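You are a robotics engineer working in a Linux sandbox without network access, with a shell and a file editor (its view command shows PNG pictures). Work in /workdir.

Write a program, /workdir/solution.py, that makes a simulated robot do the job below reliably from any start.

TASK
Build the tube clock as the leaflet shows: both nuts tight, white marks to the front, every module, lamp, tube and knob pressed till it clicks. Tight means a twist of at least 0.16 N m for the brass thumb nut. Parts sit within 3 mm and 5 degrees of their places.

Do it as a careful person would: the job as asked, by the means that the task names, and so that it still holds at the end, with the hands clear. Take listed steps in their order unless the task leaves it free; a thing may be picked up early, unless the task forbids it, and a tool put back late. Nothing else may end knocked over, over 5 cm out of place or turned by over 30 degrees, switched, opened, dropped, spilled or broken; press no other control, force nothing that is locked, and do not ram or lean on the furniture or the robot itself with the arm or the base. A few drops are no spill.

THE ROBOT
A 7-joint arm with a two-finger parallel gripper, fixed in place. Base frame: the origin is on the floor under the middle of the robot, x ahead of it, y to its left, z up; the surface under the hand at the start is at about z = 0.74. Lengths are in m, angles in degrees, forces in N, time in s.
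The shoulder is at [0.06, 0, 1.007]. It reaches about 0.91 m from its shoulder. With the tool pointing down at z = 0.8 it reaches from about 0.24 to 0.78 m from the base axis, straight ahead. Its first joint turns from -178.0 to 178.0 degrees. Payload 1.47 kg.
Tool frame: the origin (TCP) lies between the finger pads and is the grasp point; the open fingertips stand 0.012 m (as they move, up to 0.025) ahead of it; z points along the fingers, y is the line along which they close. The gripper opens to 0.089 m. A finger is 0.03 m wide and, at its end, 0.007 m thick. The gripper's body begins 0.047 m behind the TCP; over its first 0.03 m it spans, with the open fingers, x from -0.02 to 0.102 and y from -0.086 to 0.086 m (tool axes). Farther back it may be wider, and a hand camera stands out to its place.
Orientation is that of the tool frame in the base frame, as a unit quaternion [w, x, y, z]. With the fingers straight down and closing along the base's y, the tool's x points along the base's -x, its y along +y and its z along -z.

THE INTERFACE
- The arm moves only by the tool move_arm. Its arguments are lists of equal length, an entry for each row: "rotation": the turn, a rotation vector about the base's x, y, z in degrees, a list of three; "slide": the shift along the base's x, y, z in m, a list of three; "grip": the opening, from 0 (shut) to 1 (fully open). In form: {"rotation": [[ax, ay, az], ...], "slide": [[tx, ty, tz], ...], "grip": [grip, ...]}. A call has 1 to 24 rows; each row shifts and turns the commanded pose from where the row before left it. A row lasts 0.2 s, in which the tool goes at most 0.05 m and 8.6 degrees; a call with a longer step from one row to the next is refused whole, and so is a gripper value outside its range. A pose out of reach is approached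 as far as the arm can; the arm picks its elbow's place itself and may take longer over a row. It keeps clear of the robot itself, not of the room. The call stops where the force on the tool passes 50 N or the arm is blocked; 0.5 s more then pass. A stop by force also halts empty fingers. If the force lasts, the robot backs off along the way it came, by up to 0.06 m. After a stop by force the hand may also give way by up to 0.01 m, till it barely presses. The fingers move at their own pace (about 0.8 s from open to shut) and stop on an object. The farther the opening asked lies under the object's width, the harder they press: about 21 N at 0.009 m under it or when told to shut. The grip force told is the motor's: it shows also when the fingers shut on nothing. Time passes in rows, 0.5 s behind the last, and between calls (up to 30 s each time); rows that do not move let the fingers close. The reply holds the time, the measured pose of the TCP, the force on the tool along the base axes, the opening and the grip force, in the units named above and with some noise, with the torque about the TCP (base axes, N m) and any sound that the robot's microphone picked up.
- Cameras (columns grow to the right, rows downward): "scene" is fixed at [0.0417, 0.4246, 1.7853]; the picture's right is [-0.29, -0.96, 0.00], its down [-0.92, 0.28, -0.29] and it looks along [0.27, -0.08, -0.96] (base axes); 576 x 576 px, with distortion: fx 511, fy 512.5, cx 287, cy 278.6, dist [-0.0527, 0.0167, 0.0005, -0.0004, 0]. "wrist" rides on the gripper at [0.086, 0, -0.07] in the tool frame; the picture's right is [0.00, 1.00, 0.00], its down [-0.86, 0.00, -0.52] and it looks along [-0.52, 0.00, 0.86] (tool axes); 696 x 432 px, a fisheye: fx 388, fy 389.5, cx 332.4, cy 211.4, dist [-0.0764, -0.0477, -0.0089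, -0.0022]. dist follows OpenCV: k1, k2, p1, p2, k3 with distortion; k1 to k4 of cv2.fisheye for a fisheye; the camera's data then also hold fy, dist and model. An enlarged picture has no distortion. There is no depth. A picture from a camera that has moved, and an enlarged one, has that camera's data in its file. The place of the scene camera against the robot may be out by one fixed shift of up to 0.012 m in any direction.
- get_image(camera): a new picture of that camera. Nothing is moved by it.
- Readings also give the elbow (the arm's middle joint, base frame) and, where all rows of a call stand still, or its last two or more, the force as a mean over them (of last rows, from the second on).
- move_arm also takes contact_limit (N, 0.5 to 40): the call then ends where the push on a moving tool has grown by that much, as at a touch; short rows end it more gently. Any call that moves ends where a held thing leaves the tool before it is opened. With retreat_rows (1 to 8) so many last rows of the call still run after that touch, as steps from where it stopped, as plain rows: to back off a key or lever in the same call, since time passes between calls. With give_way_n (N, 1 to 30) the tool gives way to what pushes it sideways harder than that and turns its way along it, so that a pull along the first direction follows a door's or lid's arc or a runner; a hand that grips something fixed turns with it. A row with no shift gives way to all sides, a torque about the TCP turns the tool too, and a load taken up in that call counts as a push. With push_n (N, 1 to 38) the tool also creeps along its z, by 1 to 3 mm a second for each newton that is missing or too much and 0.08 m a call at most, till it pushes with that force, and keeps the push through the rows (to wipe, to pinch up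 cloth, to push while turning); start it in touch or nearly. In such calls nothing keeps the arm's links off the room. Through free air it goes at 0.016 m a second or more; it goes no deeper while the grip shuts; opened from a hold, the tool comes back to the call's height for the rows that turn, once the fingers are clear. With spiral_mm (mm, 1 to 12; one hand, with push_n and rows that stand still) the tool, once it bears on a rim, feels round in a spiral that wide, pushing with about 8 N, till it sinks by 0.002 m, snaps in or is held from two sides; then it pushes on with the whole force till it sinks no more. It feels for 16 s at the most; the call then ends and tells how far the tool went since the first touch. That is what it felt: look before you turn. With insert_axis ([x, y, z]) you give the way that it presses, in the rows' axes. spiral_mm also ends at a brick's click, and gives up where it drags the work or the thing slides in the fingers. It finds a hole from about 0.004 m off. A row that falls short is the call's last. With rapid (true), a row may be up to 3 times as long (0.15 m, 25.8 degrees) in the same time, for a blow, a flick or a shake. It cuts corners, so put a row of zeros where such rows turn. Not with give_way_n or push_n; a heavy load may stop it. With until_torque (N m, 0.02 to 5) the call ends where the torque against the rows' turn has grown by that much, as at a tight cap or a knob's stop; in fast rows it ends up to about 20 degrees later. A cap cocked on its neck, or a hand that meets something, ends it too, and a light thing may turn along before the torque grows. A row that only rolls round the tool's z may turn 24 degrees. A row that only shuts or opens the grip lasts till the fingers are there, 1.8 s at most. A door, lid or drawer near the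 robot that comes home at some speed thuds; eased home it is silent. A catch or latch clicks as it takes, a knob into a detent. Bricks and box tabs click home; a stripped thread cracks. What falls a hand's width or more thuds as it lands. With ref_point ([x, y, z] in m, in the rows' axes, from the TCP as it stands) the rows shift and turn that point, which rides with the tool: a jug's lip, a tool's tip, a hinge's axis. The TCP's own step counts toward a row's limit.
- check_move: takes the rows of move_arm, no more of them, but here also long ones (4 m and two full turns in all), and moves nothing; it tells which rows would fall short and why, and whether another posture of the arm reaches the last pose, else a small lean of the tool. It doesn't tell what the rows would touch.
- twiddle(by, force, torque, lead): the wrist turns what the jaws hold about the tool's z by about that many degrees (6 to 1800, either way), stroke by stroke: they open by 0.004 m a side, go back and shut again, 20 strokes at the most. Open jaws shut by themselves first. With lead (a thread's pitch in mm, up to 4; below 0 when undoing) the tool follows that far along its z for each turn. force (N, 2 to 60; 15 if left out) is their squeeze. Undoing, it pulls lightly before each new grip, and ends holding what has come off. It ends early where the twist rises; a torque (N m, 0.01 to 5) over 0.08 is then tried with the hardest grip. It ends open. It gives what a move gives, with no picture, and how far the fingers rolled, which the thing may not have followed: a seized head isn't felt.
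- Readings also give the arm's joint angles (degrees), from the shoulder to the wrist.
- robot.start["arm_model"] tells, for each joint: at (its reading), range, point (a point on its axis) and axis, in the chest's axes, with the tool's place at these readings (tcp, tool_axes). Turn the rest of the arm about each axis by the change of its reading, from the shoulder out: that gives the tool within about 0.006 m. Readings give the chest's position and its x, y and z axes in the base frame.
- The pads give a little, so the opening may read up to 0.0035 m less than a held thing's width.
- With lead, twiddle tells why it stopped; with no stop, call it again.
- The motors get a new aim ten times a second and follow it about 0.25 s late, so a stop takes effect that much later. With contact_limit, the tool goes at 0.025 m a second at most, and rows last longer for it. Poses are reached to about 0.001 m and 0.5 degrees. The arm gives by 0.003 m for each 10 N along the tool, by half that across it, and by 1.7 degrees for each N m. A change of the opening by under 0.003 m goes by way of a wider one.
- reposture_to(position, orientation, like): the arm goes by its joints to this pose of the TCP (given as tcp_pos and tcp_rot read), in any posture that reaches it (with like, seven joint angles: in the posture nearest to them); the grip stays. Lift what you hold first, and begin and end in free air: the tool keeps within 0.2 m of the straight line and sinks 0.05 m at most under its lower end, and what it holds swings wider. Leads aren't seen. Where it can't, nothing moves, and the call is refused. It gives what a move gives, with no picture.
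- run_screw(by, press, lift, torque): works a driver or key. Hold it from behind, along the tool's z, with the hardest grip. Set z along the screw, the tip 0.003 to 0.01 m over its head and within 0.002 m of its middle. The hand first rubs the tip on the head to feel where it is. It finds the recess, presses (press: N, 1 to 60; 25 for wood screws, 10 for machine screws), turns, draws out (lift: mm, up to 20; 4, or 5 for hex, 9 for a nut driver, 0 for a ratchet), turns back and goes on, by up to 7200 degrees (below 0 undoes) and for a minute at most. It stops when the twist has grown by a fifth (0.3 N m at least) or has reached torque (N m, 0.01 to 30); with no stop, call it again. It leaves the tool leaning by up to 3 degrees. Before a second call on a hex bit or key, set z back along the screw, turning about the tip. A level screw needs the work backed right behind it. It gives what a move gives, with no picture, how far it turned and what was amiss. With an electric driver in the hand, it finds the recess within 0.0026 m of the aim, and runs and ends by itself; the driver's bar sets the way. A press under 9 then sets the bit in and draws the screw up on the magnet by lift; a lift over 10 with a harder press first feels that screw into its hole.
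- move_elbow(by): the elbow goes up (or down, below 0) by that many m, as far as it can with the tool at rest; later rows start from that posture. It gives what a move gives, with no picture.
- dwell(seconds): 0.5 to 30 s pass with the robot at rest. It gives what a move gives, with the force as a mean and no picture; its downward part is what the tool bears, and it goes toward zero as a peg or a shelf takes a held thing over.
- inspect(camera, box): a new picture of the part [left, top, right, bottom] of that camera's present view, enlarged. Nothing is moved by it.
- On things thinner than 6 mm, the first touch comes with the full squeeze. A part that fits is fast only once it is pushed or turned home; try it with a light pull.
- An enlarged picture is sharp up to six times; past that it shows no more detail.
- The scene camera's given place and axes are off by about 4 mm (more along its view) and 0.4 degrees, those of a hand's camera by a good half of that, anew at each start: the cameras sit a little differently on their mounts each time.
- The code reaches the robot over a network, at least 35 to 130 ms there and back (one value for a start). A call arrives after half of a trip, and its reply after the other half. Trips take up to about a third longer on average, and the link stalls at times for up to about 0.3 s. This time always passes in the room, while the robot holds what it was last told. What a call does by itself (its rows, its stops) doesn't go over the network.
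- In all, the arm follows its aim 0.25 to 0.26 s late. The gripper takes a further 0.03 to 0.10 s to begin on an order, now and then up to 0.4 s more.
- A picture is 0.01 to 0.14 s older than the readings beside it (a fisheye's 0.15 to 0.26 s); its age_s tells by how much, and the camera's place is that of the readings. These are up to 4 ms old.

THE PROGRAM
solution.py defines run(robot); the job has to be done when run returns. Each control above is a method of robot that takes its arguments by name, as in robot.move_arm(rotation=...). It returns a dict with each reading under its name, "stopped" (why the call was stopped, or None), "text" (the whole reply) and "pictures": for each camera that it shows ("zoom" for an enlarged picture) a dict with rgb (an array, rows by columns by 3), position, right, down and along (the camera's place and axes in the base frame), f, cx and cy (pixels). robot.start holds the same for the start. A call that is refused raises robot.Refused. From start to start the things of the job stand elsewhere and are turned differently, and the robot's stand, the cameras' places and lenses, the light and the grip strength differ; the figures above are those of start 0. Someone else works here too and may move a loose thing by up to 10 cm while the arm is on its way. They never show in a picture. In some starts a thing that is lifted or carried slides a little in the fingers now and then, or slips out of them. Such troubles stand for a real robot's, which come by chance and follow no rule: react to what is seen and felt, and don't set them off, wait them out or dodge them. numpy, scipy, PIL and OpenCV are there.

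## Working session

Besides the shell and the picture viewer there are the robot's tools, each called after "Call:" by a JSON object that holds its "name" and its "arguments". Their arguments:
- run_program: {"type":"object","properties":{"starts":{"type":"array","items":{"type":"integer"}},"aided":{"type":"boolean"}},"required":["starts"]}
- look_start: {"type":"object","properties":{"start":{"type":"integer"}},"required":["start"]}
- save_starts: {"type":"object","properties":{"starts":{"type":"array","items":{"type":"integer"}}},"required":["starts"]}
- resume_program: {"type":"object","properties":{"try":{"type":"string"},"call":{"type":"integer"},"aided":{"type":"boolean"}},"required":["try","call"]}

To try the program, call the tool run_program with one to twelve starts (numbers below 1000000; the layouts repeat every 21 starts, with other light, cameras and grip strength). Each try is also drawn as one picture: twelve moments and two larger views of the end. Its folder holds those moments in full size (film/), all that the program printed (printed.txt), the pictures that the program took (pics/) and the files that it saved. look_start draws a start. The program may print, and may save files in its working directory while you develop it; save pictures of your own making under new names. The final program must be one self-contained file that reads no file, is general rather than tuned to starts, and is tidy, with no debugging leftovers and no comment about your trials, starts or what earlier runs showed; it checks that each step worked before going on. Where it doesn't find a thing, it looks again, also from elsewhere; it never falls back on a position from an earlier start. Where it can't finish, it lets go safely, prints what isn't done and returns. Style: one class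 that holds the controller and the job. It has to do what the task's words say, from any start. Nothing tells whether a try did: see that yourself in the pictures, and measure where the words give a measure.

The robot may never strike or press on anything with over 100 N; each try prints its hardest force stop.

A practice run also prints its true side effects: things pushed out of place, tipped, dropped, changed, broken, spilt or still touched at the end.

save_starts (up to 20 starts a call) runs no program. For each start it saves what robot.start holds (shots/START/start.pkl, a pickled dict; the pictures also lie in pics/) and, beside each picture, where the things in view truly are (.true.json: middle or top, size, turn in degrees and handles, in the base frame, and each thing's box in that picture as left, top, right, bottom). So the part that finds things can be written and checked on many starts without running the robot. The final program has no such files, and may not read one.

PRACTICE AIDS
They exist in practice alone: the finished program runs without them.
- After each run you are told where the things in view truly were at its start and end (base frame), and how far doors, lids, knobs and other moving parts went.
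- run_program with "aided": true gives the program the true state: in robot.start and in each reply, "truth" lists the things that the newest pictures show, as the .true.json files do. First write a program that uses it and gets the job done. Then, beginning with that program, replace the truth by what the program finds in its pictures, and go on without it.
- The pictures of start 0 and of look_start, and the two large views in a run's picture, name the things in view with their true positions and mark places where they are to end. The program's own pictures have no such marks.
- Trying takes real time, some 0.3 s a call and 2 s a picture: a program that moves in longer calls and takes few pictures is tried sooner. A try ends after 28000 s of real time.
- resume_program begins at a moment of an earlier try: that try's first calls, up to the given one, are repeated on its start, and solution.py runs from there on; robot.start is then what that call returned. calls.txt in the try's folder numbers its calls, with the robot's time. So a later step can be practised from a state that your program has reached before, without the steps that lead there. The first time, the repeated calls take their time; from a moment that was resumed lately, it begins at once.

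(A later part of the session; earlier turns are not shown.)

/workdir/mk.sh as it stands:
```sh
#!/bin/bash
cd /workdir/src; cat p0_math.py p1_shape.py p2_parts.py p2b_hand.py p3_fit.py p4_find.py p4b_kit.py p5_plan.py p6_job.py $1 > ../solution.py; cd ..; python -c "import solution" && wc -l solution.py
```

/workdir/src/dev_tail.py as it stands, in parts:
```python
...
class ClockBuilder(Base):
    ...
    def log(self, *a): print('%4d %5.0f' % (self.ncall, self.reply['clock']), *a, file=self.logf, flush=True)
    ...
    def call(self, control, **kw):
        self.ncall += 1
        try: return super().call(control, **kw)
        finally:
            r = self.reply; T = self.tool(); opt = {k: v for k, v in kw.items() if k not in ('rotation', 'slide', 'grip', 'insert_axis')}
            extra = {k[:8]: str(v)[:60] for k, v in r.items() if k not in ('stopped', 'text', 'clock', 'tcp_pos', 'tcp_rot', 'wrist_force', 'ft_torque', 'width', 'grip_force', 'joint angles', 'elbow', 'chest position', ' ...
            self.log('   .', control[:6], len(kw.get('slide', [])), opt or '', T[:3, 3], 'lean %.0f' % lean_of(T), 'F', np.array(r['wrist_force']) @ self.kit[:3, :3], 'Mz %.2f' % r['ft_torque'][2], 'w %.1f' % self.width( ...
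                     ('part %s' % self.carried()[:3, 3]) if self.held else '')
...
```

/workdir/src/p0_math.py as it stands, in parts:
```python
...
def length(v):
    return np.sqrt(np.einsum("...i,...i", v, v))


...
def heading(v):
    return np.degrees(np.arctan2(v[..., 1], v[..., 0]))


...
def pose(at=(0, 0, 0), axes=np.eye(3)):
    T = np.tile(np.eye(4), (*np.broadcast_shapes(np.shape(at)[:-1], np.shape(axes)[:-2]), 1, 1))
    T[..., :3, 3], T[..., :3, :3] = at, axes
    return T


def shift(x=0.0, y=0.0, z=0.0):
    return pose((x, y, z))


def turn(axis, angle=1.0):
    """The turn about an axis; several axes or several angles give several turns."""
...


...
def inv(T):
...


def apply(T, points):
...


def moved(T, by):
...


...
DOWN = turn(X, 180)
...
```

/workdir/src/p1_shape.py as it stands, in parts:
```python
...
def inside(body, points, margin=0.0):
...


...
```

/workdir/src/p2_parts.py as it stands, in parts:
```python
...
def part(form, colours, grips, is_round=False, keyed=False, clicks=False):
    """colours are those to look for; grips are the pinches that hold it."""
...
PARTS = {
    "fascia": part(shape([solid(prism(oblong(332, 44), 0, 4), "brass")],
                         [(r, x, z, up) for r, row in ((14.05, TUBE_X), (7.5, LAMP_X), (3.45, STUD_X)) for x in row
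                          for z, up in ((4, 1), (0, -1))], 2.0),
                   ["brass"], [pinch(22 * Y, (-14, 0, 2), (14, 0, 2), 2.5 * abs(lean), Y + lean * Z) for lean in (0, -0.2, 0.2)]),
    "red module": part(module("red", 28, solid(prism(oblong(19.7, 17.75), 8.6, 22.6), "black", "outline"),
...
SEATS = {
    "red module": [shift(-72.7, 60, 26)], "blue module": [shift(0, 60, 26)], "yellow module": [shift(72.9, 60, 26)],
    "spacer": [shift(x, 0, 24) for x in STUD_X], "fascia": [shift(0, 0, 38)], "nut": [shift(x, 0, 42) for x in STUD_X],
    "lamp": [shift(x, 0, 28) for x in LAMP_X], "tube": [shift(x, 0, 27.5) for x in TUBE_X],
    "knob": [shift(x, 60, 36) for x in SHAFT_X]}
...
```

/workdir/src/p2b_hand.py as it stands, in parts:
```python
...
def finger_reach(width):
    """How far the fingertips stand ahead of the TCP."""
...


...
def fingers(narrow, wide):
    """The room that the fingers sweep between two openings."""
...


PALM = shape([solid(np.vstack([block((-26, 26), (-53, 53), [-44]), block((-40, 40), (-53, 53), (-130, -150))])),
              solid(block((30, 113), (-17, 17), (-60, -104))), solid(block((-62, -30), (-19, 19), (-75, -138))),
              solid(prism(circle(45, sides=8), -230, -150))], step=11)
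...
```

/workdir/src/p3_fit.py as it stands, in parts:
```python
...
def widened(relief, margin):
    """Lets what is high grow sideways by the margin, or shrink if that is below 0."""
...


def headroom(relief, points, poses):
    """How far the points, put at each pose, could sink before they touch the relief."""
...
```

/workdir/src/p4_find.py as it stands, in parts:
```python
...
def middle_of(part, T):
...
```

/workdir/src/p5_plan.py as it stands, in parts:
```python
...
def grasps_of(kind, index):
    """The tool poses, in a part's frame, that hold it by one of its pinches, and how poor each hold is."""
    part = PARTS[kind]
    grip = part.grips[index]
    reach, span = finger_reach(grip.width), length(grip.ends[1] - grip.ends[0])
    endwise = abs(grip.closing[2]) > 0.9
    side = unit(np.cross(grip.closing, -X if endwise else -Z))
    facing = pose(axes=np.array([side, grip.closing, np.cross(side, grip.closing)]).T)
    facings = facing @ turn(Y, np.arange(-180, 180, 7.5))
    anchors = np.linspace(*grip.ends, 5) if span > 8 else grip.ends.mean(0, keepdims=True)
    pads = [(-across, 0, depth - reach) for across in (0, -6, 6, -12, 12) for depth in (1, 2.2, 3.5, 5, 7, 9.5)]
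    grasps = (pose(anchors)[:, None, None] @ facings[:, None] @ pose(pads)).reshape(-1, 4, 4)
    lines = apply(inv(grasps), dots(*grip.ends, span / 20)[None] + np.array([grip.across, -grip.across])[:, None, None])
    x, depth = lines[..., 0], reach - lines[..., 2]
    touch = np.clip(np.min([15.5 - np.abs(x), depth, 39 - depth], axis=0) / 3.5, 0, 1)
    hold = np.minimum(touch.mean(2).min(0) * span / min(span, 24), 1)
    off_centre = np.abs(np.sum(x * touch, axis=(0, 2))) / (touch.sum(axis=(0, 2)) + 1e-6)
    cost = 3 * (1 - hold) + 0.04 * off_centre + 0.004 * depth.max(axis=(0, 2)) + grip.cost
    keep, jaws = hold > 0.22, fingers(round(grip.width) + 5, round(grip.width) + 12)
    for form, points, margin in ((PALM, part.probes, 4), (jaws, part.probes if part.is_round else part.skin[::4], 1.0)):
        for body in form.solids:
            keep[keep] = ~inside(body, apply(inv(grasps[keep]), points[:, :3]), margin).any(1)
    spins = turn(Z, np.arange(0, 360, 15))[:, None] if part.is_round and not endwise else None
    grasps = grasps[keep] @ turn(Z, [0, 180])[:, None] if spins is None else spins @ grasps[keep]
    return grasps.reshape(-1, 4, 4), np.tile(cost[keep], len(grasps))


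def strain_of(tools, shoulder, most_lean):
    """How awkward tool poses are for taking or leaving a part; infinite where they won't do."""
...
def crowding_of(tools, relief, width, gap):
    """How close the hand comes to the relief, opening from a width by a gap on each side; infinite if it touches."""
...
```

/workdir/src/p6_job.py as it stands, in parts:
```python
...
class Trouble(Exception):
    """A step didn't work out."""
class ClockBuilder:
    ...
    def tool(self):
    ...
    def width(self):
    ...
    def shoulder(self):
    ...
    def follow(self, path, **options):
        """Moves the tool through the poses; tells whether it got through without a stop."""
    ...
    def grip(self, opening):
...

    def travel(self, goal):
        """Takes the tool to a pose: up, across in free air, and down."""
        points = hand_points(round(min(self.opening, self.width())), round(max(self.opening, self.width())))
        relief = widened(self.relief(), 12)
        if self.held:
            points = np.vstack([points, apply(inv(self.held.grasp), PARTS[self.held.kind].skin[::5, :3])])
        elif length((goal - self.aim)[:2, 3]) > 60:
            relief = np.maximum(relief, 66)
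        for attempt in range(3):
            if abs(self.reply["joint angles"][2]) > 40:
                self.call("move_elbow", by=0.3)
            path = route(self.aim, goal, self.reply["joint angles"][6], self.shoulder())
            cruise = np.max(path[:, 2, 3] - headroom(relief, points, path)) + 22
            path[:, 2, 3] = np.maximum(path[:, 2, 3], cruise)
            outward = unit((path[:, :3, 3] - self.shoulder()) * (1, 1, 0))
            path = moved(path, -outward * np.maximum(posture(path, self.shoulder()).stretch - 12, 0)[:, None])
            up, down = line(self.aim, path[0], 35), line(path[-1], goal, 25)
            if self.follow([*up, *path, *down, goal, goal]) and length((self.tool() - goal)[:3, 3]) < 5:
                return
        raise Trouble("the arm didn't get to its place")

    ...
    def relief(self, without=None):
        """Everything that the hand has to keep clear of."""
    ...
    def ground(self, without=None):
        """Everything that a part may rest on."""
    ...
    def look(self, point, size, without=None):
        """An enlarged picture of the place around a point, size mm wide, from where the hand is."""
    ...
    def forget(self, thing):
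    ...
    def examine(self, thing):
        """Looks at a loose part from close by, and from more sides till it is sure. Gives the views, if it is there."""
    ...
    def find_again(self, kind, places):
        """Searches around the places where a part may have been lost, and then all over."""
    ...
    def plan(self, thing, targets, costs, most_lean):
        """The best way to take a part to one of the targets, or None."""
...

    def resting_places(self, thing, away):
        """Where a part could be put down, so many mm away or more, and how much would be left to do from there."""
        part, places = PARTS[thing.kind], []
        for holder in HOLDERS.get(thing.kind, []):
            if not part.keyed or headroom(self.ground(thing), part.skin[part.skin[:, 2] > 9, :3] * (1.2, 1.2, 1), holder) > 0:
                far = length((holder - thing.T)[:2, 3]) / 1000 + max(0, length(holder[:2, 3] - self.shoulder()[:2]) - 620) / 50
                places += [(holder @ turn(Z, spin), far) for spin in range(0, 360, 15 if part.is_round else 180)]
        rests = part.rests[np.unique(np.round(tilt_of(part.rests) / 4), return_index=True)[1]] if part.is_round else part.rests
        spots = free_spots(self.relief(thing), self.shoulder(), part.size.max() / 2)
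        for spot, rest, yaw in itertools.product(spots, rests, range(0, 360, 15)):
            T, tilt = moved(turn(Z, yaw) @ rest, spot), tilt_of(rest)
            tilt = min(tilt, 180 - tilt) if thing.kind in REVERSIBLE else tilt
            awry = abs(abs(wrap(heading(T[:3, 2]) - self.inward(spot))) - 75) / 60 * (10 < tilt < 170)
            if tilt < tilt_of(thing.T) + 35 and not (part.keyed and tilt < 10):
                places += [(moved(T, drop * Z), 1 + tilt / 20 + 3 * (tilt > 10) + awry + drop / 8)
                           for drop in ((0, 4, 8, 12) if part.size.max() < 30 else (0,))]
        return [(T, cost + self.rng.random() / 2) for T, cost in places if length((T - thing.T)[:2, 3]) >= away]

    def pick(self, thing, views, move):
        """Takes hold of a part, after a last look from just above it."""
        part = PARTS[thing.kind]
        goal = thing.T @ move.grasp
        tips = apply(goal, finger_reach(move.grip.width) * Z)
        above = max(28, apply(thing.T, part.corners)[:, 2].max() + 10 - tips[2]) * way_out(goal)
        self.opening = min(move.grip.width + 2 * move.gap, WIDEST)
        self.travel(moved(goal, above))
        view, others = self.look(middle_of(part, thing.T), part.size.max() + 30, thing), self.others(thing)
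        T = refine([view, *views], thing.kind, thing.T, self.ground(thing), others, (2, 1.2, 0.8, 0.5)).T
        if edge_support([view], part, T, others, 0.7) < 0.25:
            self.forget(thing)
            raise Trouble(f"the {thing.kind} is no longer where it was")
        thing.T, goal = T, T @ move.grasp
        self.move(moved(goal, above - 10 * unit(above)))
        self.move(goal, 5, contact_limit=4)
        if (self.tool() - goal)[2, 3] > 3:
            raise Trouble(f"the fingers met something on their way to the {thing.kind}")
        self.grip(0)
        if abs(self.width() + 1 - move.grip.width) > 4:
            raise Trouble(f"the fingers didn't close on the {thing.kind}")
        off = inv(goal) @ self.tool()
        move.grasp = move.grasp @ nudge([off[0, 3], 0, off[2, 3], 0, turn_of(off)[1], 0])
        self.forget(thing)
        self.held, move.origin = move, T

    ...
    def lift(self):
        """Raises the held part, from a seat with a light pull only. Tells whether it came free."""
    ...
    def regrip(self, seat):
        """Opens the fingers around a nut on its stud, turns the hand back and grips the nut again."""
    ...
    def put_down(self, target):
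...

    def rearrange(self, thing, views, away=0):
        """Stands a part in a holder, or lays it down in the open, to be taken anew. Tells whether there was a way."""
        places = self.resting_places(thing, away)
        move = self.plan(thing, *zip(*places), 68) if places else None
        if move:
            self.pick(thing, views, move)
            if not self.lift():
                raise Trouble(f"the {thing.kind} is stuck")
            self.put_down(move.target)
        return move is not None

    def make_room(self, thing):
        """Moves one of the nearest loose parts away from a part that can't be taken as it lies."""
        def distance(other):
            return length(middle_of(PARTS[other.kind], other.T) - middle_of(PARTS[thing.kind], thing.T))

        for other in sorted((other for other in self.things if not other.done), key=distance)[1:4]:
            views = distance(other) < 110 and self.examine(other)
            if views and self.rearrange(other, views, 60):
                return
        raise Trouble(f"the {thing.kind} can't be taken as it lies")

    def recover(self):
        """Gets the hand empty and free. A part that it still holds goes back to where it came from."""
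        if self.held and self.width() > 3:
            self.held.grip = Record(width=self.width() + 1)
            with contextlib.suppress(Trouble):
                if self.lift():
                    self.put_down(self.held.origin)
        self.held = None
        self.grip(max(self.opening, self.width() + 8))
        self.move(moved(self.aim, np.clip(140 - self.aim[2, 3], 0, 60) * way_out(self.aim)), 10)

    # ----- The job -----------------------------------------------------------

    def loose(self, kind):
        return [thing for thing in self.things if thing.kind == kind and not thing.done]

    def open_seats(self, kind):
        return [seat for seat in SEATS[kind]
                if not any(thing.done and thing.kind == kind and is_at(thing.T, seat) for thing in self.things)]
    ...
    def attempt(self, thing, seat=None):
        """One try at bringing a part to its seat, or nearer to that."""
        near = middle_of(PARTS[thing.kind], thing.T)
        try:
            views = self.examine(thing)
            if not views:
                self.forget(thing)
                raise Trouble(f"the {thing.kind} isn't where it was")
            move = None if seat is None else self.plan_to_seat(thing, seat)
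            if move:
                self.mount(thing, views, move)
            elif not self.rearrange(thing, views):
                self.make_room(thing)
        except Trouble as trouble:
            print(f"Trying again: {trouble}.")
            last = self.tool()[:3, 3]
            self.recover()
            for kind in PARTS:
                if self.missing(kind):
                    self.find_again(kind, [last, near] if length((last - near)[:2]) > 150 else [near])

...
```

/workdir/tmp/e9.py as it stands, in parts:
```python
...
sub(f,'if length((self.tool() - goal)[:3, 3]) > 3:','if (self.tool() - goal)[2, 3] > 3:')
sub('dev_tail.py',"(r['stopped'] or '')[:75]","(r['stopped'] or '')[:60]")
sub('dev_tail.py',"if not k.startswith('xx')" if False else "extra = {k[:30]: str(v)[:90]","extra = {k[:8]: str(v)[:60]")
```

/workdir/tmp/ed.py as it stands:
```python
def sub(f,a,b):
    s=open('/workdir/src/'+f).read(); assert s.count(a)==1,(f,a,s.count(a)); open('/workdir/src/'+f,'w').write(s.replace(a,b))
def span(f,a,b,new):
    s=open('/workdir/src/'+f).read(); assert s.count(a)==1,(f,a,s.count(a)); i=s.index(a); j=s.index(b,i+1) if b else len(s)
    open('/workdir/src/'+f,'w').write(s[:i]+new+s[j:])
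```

```bash
cd /workdir; cat > tmp/e10.py <<'EOF'
from ed import *
f='p6_job.py'
span('p5_plan.py','    keep, jaws = hold','    spins = turn(Z, np.arange(0, 360, 15))','''    keep, jaws = hold > 0.22, fingers(round(grip.width) + 7, round(grip.width) + 14)
    points = np.vstack([part.probes[:, :3], part.rims[:, :3]])
    for some in np.array_split(np.flatnonzero(keep), 30):
        local = apply(inv(grasps[some]), points)
        keep[some] = ~np.any([inside(body, local, margin).any(1)
                              for form, margin in ((PALM, 4), (jaws, 2.5)) for body in form.solids], axis=0)
''')
sub(f,'''    def travel(self''','''    def squeeze(self, width):
        """Closes the fingers on something that wide, lightly at first."""
        self.grip(width - 1)
        self.grip(0)

    def travel(self''')
sub(f,'''        self.grip(0)
        if abs(self.width() + 1 - move''','''        self.squeeze(move.grip.width)
        if abs(self.width() + 1 - move''')
sub(f,'''        self.grip(0)
        self.held = held
''','''        self.squeeze(held.grip.width)
        self.held = held
''')
span(f,'    def resting_places(','        part, places =','''    def plan_to_rest(self, thing, away=0):
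        """The best way to stand a part in a holder or lay it in the open, so many mm away or more, or None."""
''')
sub(f,'''        return [(T, cost + self.rng.random() / 2) for T, cost in places if length((T - thing.T)[:2, 3]) >= away]
''','''        places = [(T, cost + self.rng.random() / 2) for T, cost in places if length((T - thing.T)[:2, 3]) >= away]
        return self.plan(thing, *zip(*places), 68) if places else None
''')
span(f,'    def rearrange(','    def recover(','''    def rearrange(self, thing, views, away=0):
        """Puts a part where it can be taken better. Tells whether there was a way."""
        move = self.plan_to_rest(thing, away)
        if move:
            self.pick(thing, views, move)
            if not self.lift():
                raise Trouble(f"the {thing.kind} is stuck")
            self.put_down(move.target)
        return move is not None

    def make_room(self, thing):
        """Moves away a loose part that keeps the fingers from this one. Tells whether there was one."""
        others = [other for other in self.things if not other.done and other is not thing]
        for other in sorted(others, key=lambda other: length((other.T - thing.T)[:2, 3]))[:4]:
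            self.forget(other)
            helps = self.plan_to_rest(thing)
            self.things.append(other)
            if helps and (views := self.examine(other)) and self.rearrange(other, views, 60):
                return True
        return False

    def shove(self, thing):
        """Pushes a part that can't be pinched as it lies a little toward the clock, with shut fingers."""
        middle = middle_of(PARTS[thing.kind], thing.T)
        turned, back, side, lean = np.array(list(itertools.product(
            range(-90, 91, 15), range(12, 60, 2), (-90, 90), range(-24, 25, 12)))).T
        frames = pose(middle) @ turn(Z, heading(middle) + turned) @ pose(np.outer(back, X))
        tools = frames @ turn(Z, side) @ DOWN @ turn(Y, lean) @ shift(z=-finger_reach(0))
        tools = moved(tools, np.outer(1.5 - headroom(widened(self.ground(thing), 2), fingers(0, 0).corners, tools), Z))
        cost = strain_of(tools, self.shoulder(), 25) + np.abs(turned) / 30 + back / 10 + np.abs(tools[:, 2, 3] - middle[2]) / 20
        cost[cost < np.inf] += crowding_of(tools[cost < np.inf], widened(self.relief(), 2), 0, 0)
        if not np.isfinite(cost.min()):
            raise Trouble(f"the {thing.kind} can't be reached")
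        self.opening, goal, way = 0, tools[np.argmin(cost)], -frames[np.argmin(cost), :3, 0]
        self.travel(moved(goal, 25 * Z))
        self.move(moved(goal, -4 * Z), 4, contact_limit=3)
        self.move(moved(self.aim, Z))
        self.move(moved(self.aim, 25 * way), 3, contact_limit=5)
        self.follow([moved(self.aim, step - 3 * way) for step in (0 * Z, 15 * Z, 30 * Z)])
        self.forget(thing)
        self.find_again(thing.kind, [middle])

''')
sub(f,'''            elif not self.rearrange(thing, views):
                self.make_room(thing)
''','''            elif not self.rearrange(thing, views) and not self.make_room(thing):
                self.shove(thing)
''')
sub('dev_tail.py',"and not k.startswith('stopped in')","and not k.startswith('stop')")
EOF
cd tmp; python e10.py; cd ..; cat > src/dev_exp.py <<'EOF'
Logged = ClockBuilder
class ClockBuilder(Logged):
    def build(self):
        self.aim = self.tool(); seat = SEATS['nut'][0]; self.opening = 0
        self.held = Record(kind='nut', grip=PARTS['nut'].grips[0], grasp=inv(seat) @ self.aim)
        def yaw():
            self.look(seat[:3, 3] + 8 * Z, 60); return [t['yaw'] for t in self.truth if 'nut' in t['name'] and t['centre'][2] > 0.78]
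        for rep in range(2):
            self.regrip(seat); self.log('X start', yaw(), self.reply['grip_force'])
            for k in range(20):
                self.follow(self.aim @ turn(Z, [1.5, 3])); m = [self.reply['ft_torque'][2]]
                for j in range(3):
                    self.reply = self.robot.dwell(seconds=0.5); m.append(self.reply['ft_torque'][2])
                self.log('X', k, m, 'mean %.3f' % np.mean(m), 'tool %.1f' % heading(self.tool()[:3, 0]), yaw() if k % 3 == 2 else '')
        self.held = None; self.grip(40); self.log(self.reply['text'][:900])
EOF
./mk.sh "dev_tail.py dev_exp.py"; ls runs/021_start0/state_* | tr '\n' ' '; grep HOLD runs/021_start*/log.txt | awk '{print $1,$NF}' | sort -u -k1,1; rm tmp/resume*; cp runs/021_start0/state_189.pk tmp/resume1.pk
```

```text
1790 solution.py
runs/021_start0/state_105.pk runs/021_start0/state_122.pk runs/021_start0/state_13.pk runs/021_start0/state_141.pk runs/021_start0/state_157.pk runs/021_start0/state_173.pk runs/021_start0/state_189.pk runs/021_start0/state_249.pk runs/021_start0/state_308.pk runs/021_start0/state_325.pk runs/021_start0/state_343.pk runs/021_start0/state_360.pk runs/021_start0/state_376.pk runs/021_start0/state_392.pk runs/021_start0/state_407.pk runs/021_start0/state_423.pk runs/021_start0/state_444.pk runs/021_start0/state_465.pk runs/021_start0/state_482.pk runs/021_start0/state_49.pk runs/021_start0/state_69.pk runs/021_start0/state_87.pk runs/021_start0/log.txt: 20.7
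runs/021_start1/log.txt: 28.1
runs/021_start2/log.txt: 27.9
runs/021_start3/log.txt: 27.9
runs/021_start4/log.txt: 28.2
runs/021_start6/log.txt: 28.0
```

```bash
cd /workdir && ls && wc -l solution.py src/*.py && cat src/dev_exp.py && ls tmp/resume*.pk
```

```text
mk.sh
pics
runs
shots
solution.py
src
src_bak1
src_bak2
src_bak3
start0
tmp
  1790 solution.py
    73 src/dev_arm.py
    15 src/dev_exp.py
    79 src/dev_tail.py
    88 src/p0_math.py
    99 src/p1_shape.py
   137 src/p2_parts.py
    45 src/p2b_hand.py
   143 src/p3_fit.py
   303 src/p4_find.py
    86 src/p4b_kit.py
   172 src/p5_plan.py
   623 src/p6_job.py
  3653 total
Logged = ClockBuilder
class ClockBuilder(Logged):
    def build(self):
        self.aim = self.tool(); seat = SEATS['nut'][0]; self.opening = 0
        self.held = Record(kind='nut', grip=PARTS['nut'].grips[0], grasp=inv(seat) @ self.aim)
        def yaw():
            self.look(seat[:3, 3] + 8 * Z, 60); return [t['yaw'] for t in self.truth if 'nut' in t['name'] and t['centre'][2] > 0.78]
        for rep in range(2):
            self.regrip(seat); self.log('X start', yaw(), self.reply['grip_force'])
            for k in range(20):
                self.follow(self.aim @ turn(Z, [1.5, 3])); m = [self.reply['ft_torque'][2]]
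                for j in range(3):
                    self.reply = self.robot.dwell(seconds=0.5); m.append(self.reply['ft_torque'][2])
                self.log('X', k, m, 'mean %.3f' % np.mean(m), 'tool %.1f' % heading(self.tool()[:3, 0]), yaw() if k % 3 == 2 else '')
        self.held = None; self.grip(40); self.log(self.reply['text'][:900])
tmp/resume1.pk
```

```bash
cd /workdir && cat src/p6_job.py
```

```text
# ---------------------------------------------------------------------------
# The controller and the job. Poses are in the kit's frame unless noted.
# ---------------------------------------------------------------------------
SURE, MARKED = 0.42, 0.4
MOST_LEAN = {"nut": 1, "fascia": 8, "knob": 16, "red module": 35, "blue module": 35, "yellow module": 35}


class Trouble(Exception):
    """A step didn't work out."""


class ClockBuilder:
    def __init__(self, robot):
        self.robot, self.reply = robot, robot.start
        self.rng = np.random.default_rng(0)
        self.wrist = robot.start["pictures"]["wrist"]
        self.kit, self.eye, self.mat = np.eye(4), np.eye(4), None
        self.aim, self.opening = self.tool(), WIDEST
        self.held, self.clicked = None, False
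        self.things, self.bare = [], None
        self.clutter = np.maximum(clutter_of(FLOOR > TABLE), 50)

    # ----- The arm -----------------------------------------------------------

    def tool(self):
        w, x, y, z = self.reply["tcp_rot"]
        return inv(self.kit) @ pose(1000 * np.array(self.reply["tcp_pos"]), Rotation.from_quat([x, y, z, w]).as_matrix())

    def width(self):
        return 1000 * self.reply["width"]

    def shoulder(self):
        return apply(inv(self.kit), 1000 * np.array(self.reply["chest position"]) + 60 * X)

    def inward(self, point):
        return heading(self.shoulder() - point)

    def shift_frame(self, kit):
        self.aim, self.kit = inv(kit) @ self.kit @ self.aim, kit

    def call(self, control, **arguments):
        """Runs a control, keeps track of the commanded pose, and notices a click or the loss of a part."""
        try:
            self.reply = getattr(self.robot, control)(**arguments)
        except self.robot.Refused as refusal:
            self.aim = self.tool()
            raise Trouble(f"a move was refused ({refusal})")
        self.clicked |= "snap" in str(self.reply.get("heard"))
        tool = self.tool()
        miss = np.r_[tool[:3, 3] - self.aim[:3, 3], turn_of(tool @ inv(self.aim))]
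        share = 1 if self.reply["stopped"] or "push_n" in arguments or length(miss) > 5 else 0.2
        self.aim = pose(self.aim[:3, 3] + share * miss[:3], (turn(miss[3:], share) @ self.aim)[:3, :3])
        if self.held and abs(self.width() + 1 - self.held.grip.width) > 4:
            raise Trouble(f"the {self.held.kind} has slipped")
        return not self.reply["stopped"]

    def follow(self, path, **options):
        """Moves the tool through the poses; tells whether it got through without a stop."""
        for start in range(0, len(path), 24):
            poses = self.kit @ np.array([self.aim, *path[start:start + 24]])
            self.aim = inv(self.kit) @ poses[-1]
            if not self.call("move_arm", rotation=turn_of(poses[1:] @ inv(poses[:-1])).tolist(),
                             slide=(np.diff(poses[:, :3, 3], axis=0) / 1000).tolist(),
                             grip=[self.opening / WIDEST] * (len(poses) - 1), **options):
                return False
        return True

    def move(self, goal, step=25, rest=0, **options):
        return self.follow([*line(self.aim, goal, step), *[goal] * rest], **options)

    def grip(self, opening):
        self.opening = min(opening, WIDEST)
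        self.follow([self.aim])

    def squeeze(self, width):
        """Closes the fingers on something that wide, lightly at first."""
        self.grip(width - 1)
        self.grip(0)

    def travel(self, goal):
        """Takes the tool to a pose: up, across in free air, and down."""
        points = hand_points(round(min(self.opening, self.width())), round(max(self.opening, self.width())))
        relief = widened(self.relief(), 12)
        if self.held:
            points = np.vstack([points, apply(inv(self.held.grasp), PARTS[self.held.kind].skin[::5, :3])])
        elif length((goal - self.aim)[:2, 3]) > 60:
            relief = np.maximum(relief, 66)
        for attempt in range(3):
            if abs(self.reply["joint angles"][2]) > 40:
                self.call("move_elbow", by=0.3)
            path = route(self.aim, goal, self.reply["joint angles"][6], self.shoulder())
            cruise = np.max(path[:, 2, 3] - headroom(relief, points, path)) + 22
            path[:, 2, 3] = np.maximum(path[:, 2, 3], cruise)
            outward = unit((path[:, :3, 3] - self.shoulder()) * (1, 1, 0))
            path = moved(path, -outward * np.maximum(posture(path, self.shoulder()).stretch - 12, 0)[:, None])
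            up, down = line(self.aim, path[0], 35), line(path[-1], goal, 25)
            if self.follow([*up, *path, *down, goal, goal]) and length((self.tool() - goal)[:3, 3]) < 5:
                return
        raise Trouble("the arm didn't get to its place")

    # ----- Looking -----------------------------------------------------------

    def relief(self, without=None):
        """Everything that the hand has to keep clear of."""
        return np.maximum(self.ground(without), self.clutter)

    def ground(self, without=None):
        """Everything that a part may rest on."""
        ground = BARE_KIT
        for form, T in self.known(without):
            ground = with_solids(ground, form.solids, T)
        return ground

    def known(self, without=None):
        return [(PARTS[thing.kind], thing.T) for thing in self.things if thing is not without]

    def others(self, without=None):
        return [(FIXTURES, np.eye(4)), *self.known(without)]

    def look(self, point, size, without=None):
        """An enlarged picture of the place around a point, size mm wide, from where the hand is."""
        tool, frame = self.tool(), np.array(self.wrist["rgb"].shape[1::-1])
        ahead = apply(inv(tool @ MOUNT), point)
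        half = np.clip(self.wrist["f"] * size / length(ahead) / 2, 36, frame[1] / 2 - 1)
        pixel = np.clip(cv2.fisheye.projectPoints(ahead[None, None], *lens_of(self.wrist))[0].ravel(), half, frame - half)
        box = [int(pixel[k] + side * int(half)) for side in (-1, 1) for k in (0, 1)]
        picture = self.robot.inspect(camera="wrist", box=box)["pictures"]["zoom"]
        view = Record(image=cv2.GaussianBlur(np.float32(picture["rgb"]), (0, 0), 1), f=picture["f"],
                      centre=np.array([picture["cx"], picture["cy"]]), distance=length(ahead), told=camera_of(picture),
                      mount=self.kit @ tool @ MOUNT, hand=[(fingers(round(self.width()), round(self.width())), tool)])
        view.camera = corrected(view, self.kit, self.eye)
        self.mat = mat_colour(view) if self.mat is None else self.mat
        draw_maps(view, self.mat)
        cover(view, self.known(without))
        return view

    def view(self, point, size, distance, side, tilt, without=None):
        """Looks at a point from as near as can be to the wished distance, side and tilt from the vertical."""
        tool = viewpoint(np.asarray(point, float), distance, side, tilt, self.relief(without), self.shoulder())
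        if tool is None:
            raise Trouble("a place is out of the camera's reach")
        self.opening = WIDEST
        self.travel(tool)
        return self.look(point, size, without)

    def locate_clock(self):
        """Finds the mat from afar, then the board from close by, which also calibrates the hand camera."""
        picture = self.robot.start["pictures"]["scene"]
        for attempt in range(3):
            self.shift_frame(find_mat(picture))
            middle, self.mat = np.array([0, 25, 30.0]), None
            views = [self.view(middle, 360, 380, self.inward(middle) + 30 - 40 * attempt, 30)]
            self.shift_frame(self.kit @ find_board(views[0]))
            for x, distance, side, tilt in ((-60, 190, 70, 46), (60, 200, 150, 22), (-60, 270, -140, 30),
                                            (60, 190, -75, 46), (0, 200, -35, 22)):
                views.append(self.view(middle + x * X, 160, distance, self.inward(middle) + side, tilt))
            kit, eye = calibrate(views, self.kit, np.eye(4))
            if edge_support(views, BOARD, np.eye(4)) > 0.5:
                self.shift_frame(kit)
                self.eye = eye
                return
            self.travel(moved(self.aim, (150 - 300 * attempt, -100, 150)))
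            picture = self.robot.get_image(camera="scene")["pictures"]["scene"]
        raise Trouble("the clock wasn't found")

    def survey(self, turned=0):
        """Looks over the whole mat and its surroundings, and finds all loose parts anew."""
        spots = [np.array([x, y * flip, 0.0]) + 28 * Y for x, flip in ((-385, 1), (-130, -1), (130, 1), (385, -1))
                 for y in (-103, 103)]
        views = [self.view(spot, 300, 370, self.inward(spot) + side + turned, 30 - abs(turned) / 4)
                 for side, order in ((-30, spots), (30, spots[::-1])) for spot in order]
        self.things = [thing for thing in self.things if thing.done]
        if self.bare is None:
            self.bare = bare_table(views)
            self.note_clutter()
        self.take_stock(views)

    def note_clutter(self):
        self.clutter = clutter_of(self.bare | (widened(self.ground(), 4) > widened(FLOOR, 4)))

    def missing(self, kind):
        return len(SEATS[kind]) - sum(thing.kind == kind for thing in self.things)

    def is_vacant(self, kind, T):
        middle = middle_of(PARTS[kind], T)
        return all(length(middle_of(PARTS[thing.kind], thing.T) - middle) > 11 + 9 * (thing.kind == kind)
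                   for thing in self.things if "fascia" not in (kind, thing.kind) or kind == thing.kind)

    def add(self, find, views):
        self.things.append(find)
        for view in views:
            cover(view, self.known())

    def forget(self, thing):
        self.things = [other for other in self.things if other is not thing]

    def take_stock(self, views):
        """Adds the missing parts that the views show: first those in holders or on the clock, then all others."""
        for view in views:
            cover(view, self.known())
        for kind, part in PARTS.items():
            for T in HOLDERS.get(kind, []) + [moved(seat, 3 * Z) for seat in SEATS[kind]]:
                near = showing(views, middle_of(part, T), 0.4 * part.size.max())
                if near and self.missing(kind) and self.is_vacant(kind, T) and colour_merit(near, part, T[None]) > -0.2:
                    find = appraise(near, kind, [T], self.ground(), self.others())
                    if find.support > SURE:
                        self.add(find, views)
        for kind in PARTS:
            while self.missing(kind) and self.seek(views, kind):
                self.note_clutter()

    def seek(self, views, kind):
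        """Adds one more part of a kind, if the views show one. Doubtful finds get a closer look."""
        part, ground, doubtful = PARTS[kind], self.ground(), []
        room = (widened(widened(np.uint8(self.bare), 45), -49) > 0) | (widened(FLOOR, 24) > TABLE)
        places = itertools.zip_longest(*[likely_places(views, part, colour, ground, room) for colour in part.colours])
        for place in itertools.islice(filter(None, itertools.chain.from_iterable(places)), 8):
            near = showing(views, place.at, 0.4 * part.size.max())
            poses = hunt(near, part, place, ground, self.rng)
            find = appraise(near, kind, poses, ground, self.others()) if len(poses) else None
            if find and self.is_vacant(kind, find.T):
                if find.support > SURE:
                    self.add(find, views)
                    return True
                doubtful.append(find)
        for find in sorted(doubtful, key=lambda find: -find.support)[:3]:
            if find.support > 0.18 and self.examine(find) and self.is_vacant(kind, find.T):
                self.add(find, views)
                return True
        return False

    def examine(self, thing):
        """Looks at a loose part from close by, and from more sides till it is sure. Gives the views, if it is there."""
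        kind, part, views = thing.kind, PARTS[thing.kind], []
        ground, others, find = self.ground(thing), self.others(thing), thing
        turns, sides = iter((45, -45, 115, -115, 180, 0)), []

        def wants_mark():
            return part.marked and tilt_of(find.T) < 6

        def mark_was_faced():
            return find.mark > MARKED and any(abs(wrap(heading(-find.T[:3, 1]) - side)) < 25 for side in sides)

        while len(views) < 6:
            middle, upright = middle_of(part, find.T), tilt_of(find.T) < 6
            face_it = wants_mark() and find.mark > MARKED and not mark_was_faced()
            sides.append(heading(-find.T[:3, 1]) if face_it else self.inward(middle) + next(turns))
            size = part.size.max() + (30 if upright else 60)
            views.append(self.view(middle, size, 220 + size / 4, sides[-1], 50 if wants_mark() else 35, thing))
            find = appraise(views, kind, [find.T, thing.T][:len(views)], ground, others)
            if find.support < 0.5 or not upright:
                place = Record(colour=part.colours[-1], at=middle)
                find = appraise(views, kind, [find.T, *hunt(views, part, place, ground, self.rng)], ground, others)
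            if find.support > SURE - 0.03 * min(len(views), 3):
                vars(thing).update(vars(find))
                if mark_was_faced() if wants_mark() else tilt_of(find.T) < 6 or len(views) > 1:
                    break
            elif len(views) > 2 or (len(views) > 1 and find.support < 0.2):
                return None
        return views

    def find_again(self, kind, places):
        """Searches around the places where a part may have been lost, and then all over."""
        for place in places:
            if self.missing(kind):
                self.take_stock([self.view(place * (1, 1, 0), 330, 380, self.inward(place) + side, tilt)
                                 for side, tilt in ((-45, 32), (0, 15), (45, 32))])
        for turned in (0, 25, -25):
            if self.missing(kind):
                self.survey(turned)

    # ----- Handling ----------------------------------------------------------

    def plan(self, thing, targets, costs, most_lean):
        """The best way to take a part to one of the targets, or None."""
        part, spin = PARTS[thing.kind], np.eye(4)
        if part.is_round and 6 < tilt_of(thing.T) < 174:
            spin = turn(Z, heading(thing.T[2, :2]))
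        move = best_move(thing.kind, thing.T @ spin, np.array(targets), np.array(costs, float),
                         widened(self.relief(thing), 2), self.shoulder(), most_lean)
        if move:
            vars(move).update(kind=thing.kind, mark=thing.mark, grasp=spin @ move.grasp, target=move.target @ inv(spin))
        return move

    def plan_to_seat(self, thing, seat):
        part = PARTS[thing.kind]
        if part.marked and (tilt_of(thing.T) > 6 or thing.mark < MARKED):
            return None
        spins = [0] if part.keyed else range(0, 360, 15 if part.is_round else 180)
< truncated lines 292-321 >
... part.size.max() + 30, thing), self.others(thing)
        T = refine([view, *views], thing.kind, thing.T, self.ground(thing), others, (2, 1.2, 0.8, 0.5)).T
        if edge_support([view], part, T, others, 0.7) < 0.25:
            self.forget(thing)
            raise Trouble(f"the {thing.kind} is no longer where it was")
        thing.T, goal = T, T @ move.grasp
        self.move(moved(goal, above - 10 * unit(above)))
        self.move(goal, 5, contact_limit=4)
        if (self.tool() - goal)[2, 3] > 3:
            raise Trouble(f"the fingers met something on their way to the {thing.kind}")
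        self.squeeze(move.grip.width)
        if abs(self.width() + 1 - move.grip.width) > 4:
            raise Trouble(f"the fingers didn't close on the {thing.kind}")
        off = inv(goal) @ self.tool()
        move.grasp = move.grasp @ nudge([off[0, 3], 0, off[2, 3], 0, turn_of(off)[1], 0])
        self.forget(thing)
        self.held, move.origin = move, T

    def carried(self):
        return self.tool() @ inv(self.held.grasp)

    def check_hold(self):
        """Sees whether the held part has slid or turned between the pads."""
        part, tool, T = PARTS[self.held.kind], self.tool(), self.carried()
        view = self.look(middle_of(part, T), part.size.max() + 40)
        T = slid(view, part, T, tool @ shift(z=finger_reach(self.held.grip.width) - 6), self.others())
        self.held.grasp = inv(T) @ tool

    def bring(self, target):
        """Takes the held part over its target and lowers it till it touches."""
        part = PARTS[self.held.kind]
        above = 10 - min(0, headroom(widened(self.ground(), 3), part.skin[:, :3], target))
        self.travel(moved(target, above * Z) @ self.held.grasp)
        self.check_hold()
        self.move(moved(target, (above - 4) * Z) @ self.held.grasp, 8)
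        self.clicked = False
        self.move(moved(target, -2 * Z) @ self.held.grasp, 4, contact_limit=3)

    def height_over(self, target):
        return (self.carried() - target)[2, 3]

    def push(self, force, path, **options):
        self.follow(path, push_n=force, insert_axis=[0, 0, -1], **options)

    def lift(self):
        """Raises the held part, from a seat with a light pull only. Tells whether it came free."""
        start, seated = self.aim, any(is_at(self.carried(), seat) for seat in SEATS[self.held.kind])
        for attempt in range(2):
            if self.move(moved(start, 16 * Z), 4, contact_limit=4 if seated else 15):
                return True
            self.move(start, 3)
        return False

    def insert(self, target, clicks):
        """Brings the held part into its hole or onto its stud, feeling for the way where it doesn't go in."""
        def is_home():
            return self.clicked if clicks else self.height_over(target) < 1.5

        def push_on(force):
            height = np.inf
            while not is_home() and -3 < self.height_over(target) < height - 1:
                height = self.height_over(target)
                self.push(force, [self.aim] * 8)

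        force, axis = 14 if clicks else 5, pose(target[:3, 3])
        rocking = axis @ turn(Z, 6 * np.sin(np.arange(1, 17) * np.pi / 4) * (self.held.kind != "fascia")) @ inv(axis)
        for attempt in range(3):
            self.bring(target)
            push_on(force if self.height_over(target) < 2.5 else 5)
            if not is_home() and self.height_over(target) > 4:
                self.push(8, [self.aim] * 3, spiral_mm=3 + attempt / 2)
            if not is_home() and self.height_over(target) > 4:
                self.push(6, rocking @ self.aim)
            push_on(force)
            if is_home() or self.height_over(target) < 2.5 or not self.lift():
                return
        raise Trouble(f"the {self.held.kind} didn't go in")

    def press(self, thing):
        """Presses on top of a part with shut fingers till it clicks."""
        tools = thing.T @ shift(z=PARTS[thing.kind].size[2] + finger_reach(0)) @ turn(Z, np.arange(0, 360, 15)) @ DOWN
        cost = strain_of(tools, self.shoulder(), 5) + crowding_of(moved(tools, -2 * Z), self.relief(thing), 0, 0)
        self.opening, goal = 0, tools[np.argmin(cost)]
        self.travel(moved(goal, 25 * Z))
        self.move(moved(goal, -2 * Z), 4, contact_limit=3)
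        for force in (18, 26, 34):
            if not self.clicked:
                self.push(force, [self.aim] * 8)
        self.move(moved(goal, 30 * Z), 10, rest=2)

    def start_thread(self, seat):
        """Sets the held nut on its stud and turns it till it holds against a light pull."""
        seat = seat @ turn(Z, posture(seat @ self.held.grasp, self.shoulder()).last + 120)
        axis = pose(seat[:3, 3])
        for attempt in range(3):
            self.bring(seat)
            self.push(3, axis @ turn(Z, -20.0 * np.arange(1, 12)) @ inv(axis) @ self.aim)
            start = self.aim
            if not self.move(moved(start, 6 * Z), 1, contact_limit=3.5):
                self.move(start)
                return
        raise Trouble("the nut didn't take on its thread")

    def regrip(self, seat):
        """Opens the fingers around a nut on its stud, turns the hand back and grips the nut again."""
        held, self.held = self.held, None
        self.grip(held.grip.width + 10)
        hold = pose(seat[:3, 3] + (4 + finger_reach(held.grip.width)) * Z) @ turn(Z, heading(self.aim[:3, 0])) @ DOWN
        back = -110 - posture(hold, self.shoulder()).last
        self.follow([*line(self.aim, hold, 5), *hold @ turn(Z, np.linspace(0, back, int(abs(back) / 23) + 2)[1:])])
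        self.squeeze(held.grip.width)
        self.held = held

    def tighten(self, seat):
        """Runs a started nut down its stud, stroke by stroke, and turns it tight."""
        strokes = np.arange(1, 11)
        for stroke in range(16):
            self.regrip(seat)
            if not self.follow(self.aim @ pose(np.outer(strokes * 22 / 360, Z)) @ turn(Z, 22.0 * strokes), until_torque=0.1):
                self.regrip(seat)
                rest = self.reply["ft_torque"][2]
                tight = not self.follow(self.aim @ turn(Z, 2.0 * np.arange(1, 25)), until_torque=0.2)
                if tight or self.reply["ft_torque"][2] - rest > 0.17:
                    return
        raise Trouble("the nut didn't get tight")

    def release(self, target):
        """Lets go of the held part and draws the hand away; the part is noted to be at the target or under it."""
        held, self.held = self.held, None
        drop = np.clip(gap_under(held.kind, target, self.ground()), 0, 15)
        thing = Record(kind=held.kind, T=moved(target, -drop * Z), mark=held.mark, done=False)
        self.things.append(thing)
        self.grip(held.grip.width + 2 * held.gap)
        tips = apply(self.aim, finger_reach(held.grip.width) * Z)
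        rise = max(28, apply(target, PARTS[held.kind].corners)[:, 2].max() + 10 - tips[2])
        self.move(moved(self.aim, rise * way_out(self.aim)), 10, rest=2)
        return thing

    def put_down(self, target):
        if any(length((target - holder)[:3, 3]) < 2 for holder in HOLDERS.get(self.held.kind, [])):
            self.insert(target, False)
        else:
            self.bring(target)
        self.release(target)

    def rearrange(self, thing, views, away=0):
        """Puts a part where it can be taken better. Tells whether there was a way."""
        move = self.plan_to_rest(thing, away)
        if move:
            self.pick(thing, views, move)
            if not self.lift():
                raise Trouble(f"the {thing.kind} is stuck")
            self.put_down(move.target)
        return move is not None

    def make_room(self, thing):
        """Moves away a loose part that keeps the fingers from this one. Tells whether there was one."""
        others = [other for other in self.things if not other.done and other is not thing]
        for other in sorted(others, key=lambda other: length((other.T - thing.T)[:2, 3]))[:4]:
            self.forget(other)
            helps = self.plan_to_rest(thing)
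            self.things.append(other)
            if helps and (views := self.examine(other)) and self.rearrange(other, views, 60):
                return True
        return False

    def shove(self, thing):
        """Pushes a part that can't be pinched as it lies a little toward the clock, with shut fingers."""
        middle = middle_of(PARTS[thing.kind], thing.T)
        turned, back, side, lean = np.array(list(itertools.product(
            range(-90, 91, 15), range(12, 60, 2), (-90, 90), range(-24, 25, 12)))).T
        frames = pose(middle) @ turn(Z, heading(middle) + turned) @ pose(np.outer(back, X))
        tools = frames @ turn(Z, side) @ DOWN @ turn(Y, lean) @ shift(z=-finger_reach(0))
        tools = moved(tools, np.outer(1.5 - headroom(widened(self.ground(thing), 2), fingers(0, 0).corners, tools), Z))
        cost = strain_of(tools, self.shoulder(), 25) + np.abs(turned) / 30 + back / 10 + np.abs(tools[:, 2, 3] - middle[2]) / 20
        cost[cost < np.inf] += crowding_of(tools[cost < np.inf], widened(self.relief(), 2), 0, 0)
        if not np.isfinite(cost.min()):
            raise Trouble(f"the {thing.kind} can't be reached")
        self.opening, goal, way = 0, tools[np.argmin(cost)], -frames[np.argmin(cost), :3, 0]
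        self.travel(moved(goal, 25 * Z))
        self.move(moved(goal, -4 * Z), 4, contact_limit=3)
        self.move(moved(self.aim, Z))
        self.move(moved(self.aim, 25 * way), 3, contact_limit=5)
        self.follow([moved(self.aim, step - 3 * way) for step in (0 * Z, 15 * Z, 30 * Z)])
        self.forget(thing)
        self.find_again(thing.kind, [middle])

    def recover(self):
        """Gets the hand empty and free. A part that it still holds goes back to where it came from."""
        if self.held and self.width() > 3:
            self.held.grip = Record(width=self.width() + 1)
            with contextlib.suppress(Trouble):
                if self.lift():
                    self.put_down(self.held.origin)
        self.held = None
        self.grip(max(self.opening, self.width() + 8))
        self.move(moved(self.aim, np.clip(140 - self.aim[2, 3], 0, 60) * way_out(self.aim)), 10)

    # ----- The job -----------------------------------------------------------

    def loose(self, kind):
        return [thing for thing in self.things if thing.kind == kind and not thing.done]

    def open_seats(self, kind):
        return [seat for seat in SEATS[kind]
                if not any(thing.done and thing.kind == kind and is_at(thing.T, seat) for thing in self.things)]

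    def sits(self, thing):
        """Whether a part that was just put in place shows there."""
        part, others = PARTS[thing.kind], self.others(thing)
        middle = middle_of(part, thing.T)
        views = [self.look(middle, part.size.max() + 30, thing)]
        for side in (40, -40, None):
            find = refine(views, thing.kind, thing.T, self.ground(thing), others, (1.5, 1, 0.6, 0.5))
            if find.support > 0.3 and length(middle_of(part, find.T) - middle) < 2.5 and tilt_of(find.T) < 4.5:
                return True
            if side:
                views.append(self.view(middle, part.size.max() + 30, 220 + part.size.max() / 3, self.inward(middle) + side, 40, thing))
        return False

    def mount(self, thing, views, move):
        """Takes a part to its seat and makes it fast there."""
        kind, part, seat = thing.kind, PARTS[thing.kind], move.target
        self.pick(thing, views, move)
        self.clicked = False
        free = self.lift()
        if not free and not is_at(thing.T, seat):
            raise Trouble(f"the {kind} is stuck")
        if kind == "nut":
            if free:
                self.start_thread(seat)
            self.tighten(seat)
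        elif free:
            self.insert(seat, part.clicks)
        thing = self.release(seat)
        if part.clicks and not self.clicked:
            self.press(thing)
        thing.done = self.clicked or self.sits(thing)
        if not thing.done:
            self.forget(thing)
            raise Trouble(f"the {kind} doesn't sit in its place")

    def attempt(self, thing, seat=None):
        """One try at bringing a part to its seat, or nearer to that."""
        near = middle_of(PARTS[thing.kind], thing.T)
        try:
            views = self.examine(thing)
            if not views:
                self.forget(thing)
                raise Trouble(f"the {thing.kind} isn't where it was")
            move = None if seat is None else self.plan_to_seat(thing, seat)
            if move:
                self.mount(thing, views, move)
            elif not self.rearrange(thing, views) and not self.make_room(thing):
                self.shove(thing)
        except Trouble as trouble:
            print(f"Trying again: {trouble}.")
            last = self.tool()[:3, 3]
            self.recover()
            for kind in PARTS:
                if self.missing(kind):
                    self.find_again(kind, [last, near] if length((last - near)[:2]) > 150 else [near])

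    def tidy(self):
        """Stands up the tubes and lamps that lie about, the highest first, so that they are out of the way."""
        for attempt in range(10):
            fallen = [thing for thing in self.loose("tube") + self.loose("lamp") if tilt_of(thing.T) > 6]
            if fallen:
                self.attempt(max(fallen, key=lambda thing: middle_of(PARTS[thing.kind], thing.T)[2] + 15 * attempt * self.rng.random()))

    def install(self, kind):
        """Fills all seats of a kind, taking first what is on a seat already, then what is nearest to the arm."""
        tries = 0
        while seats := self.open_seats(kind):
            if not self.loose(kind):
                self.find_again(kind, [])
            if not self.loose(kind) or tries == 8:
                raise Trouble(f"a {kind} couldn't be {'put in place' if self.loose(kind) else 'found'}")
            begun = [(thing, seat) for thing in self.loose(kind) for seat in seats if is_at(thing.T, seat)]
            nearest = min(self.loose(kind), key=lambda thing: length(thing.T[:3, 3] - self.shoulder()) + 60 * tries * self.rng.random())
            self.attempt(*(begun[0] if begun else (nearest, seats[0])))
            tries = tries + 1 if len(self.open_seats(kind)) == len(seats) else 0

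    def build(self):
        self.locate_clock()
        self.survey()
        self.tidy()
        for kind in SEATS:
            self.install(kind)

    def run(self):
        try:
            self.build()
        except Trouble as trouble:
            print(f"Giving up: {trouble}.")
            self.recover()
        self.move(moved(self.aim, max(0, 180 - self.aim[2, 3]) * Z))
        left = [kind for kind in SEATS if self.open_seats(kind)]
        print("Not done: " + ", ".join(left) + "." if left else "The clock is built.")


def run(robot):
    ClockBuilder(robot).run()
```

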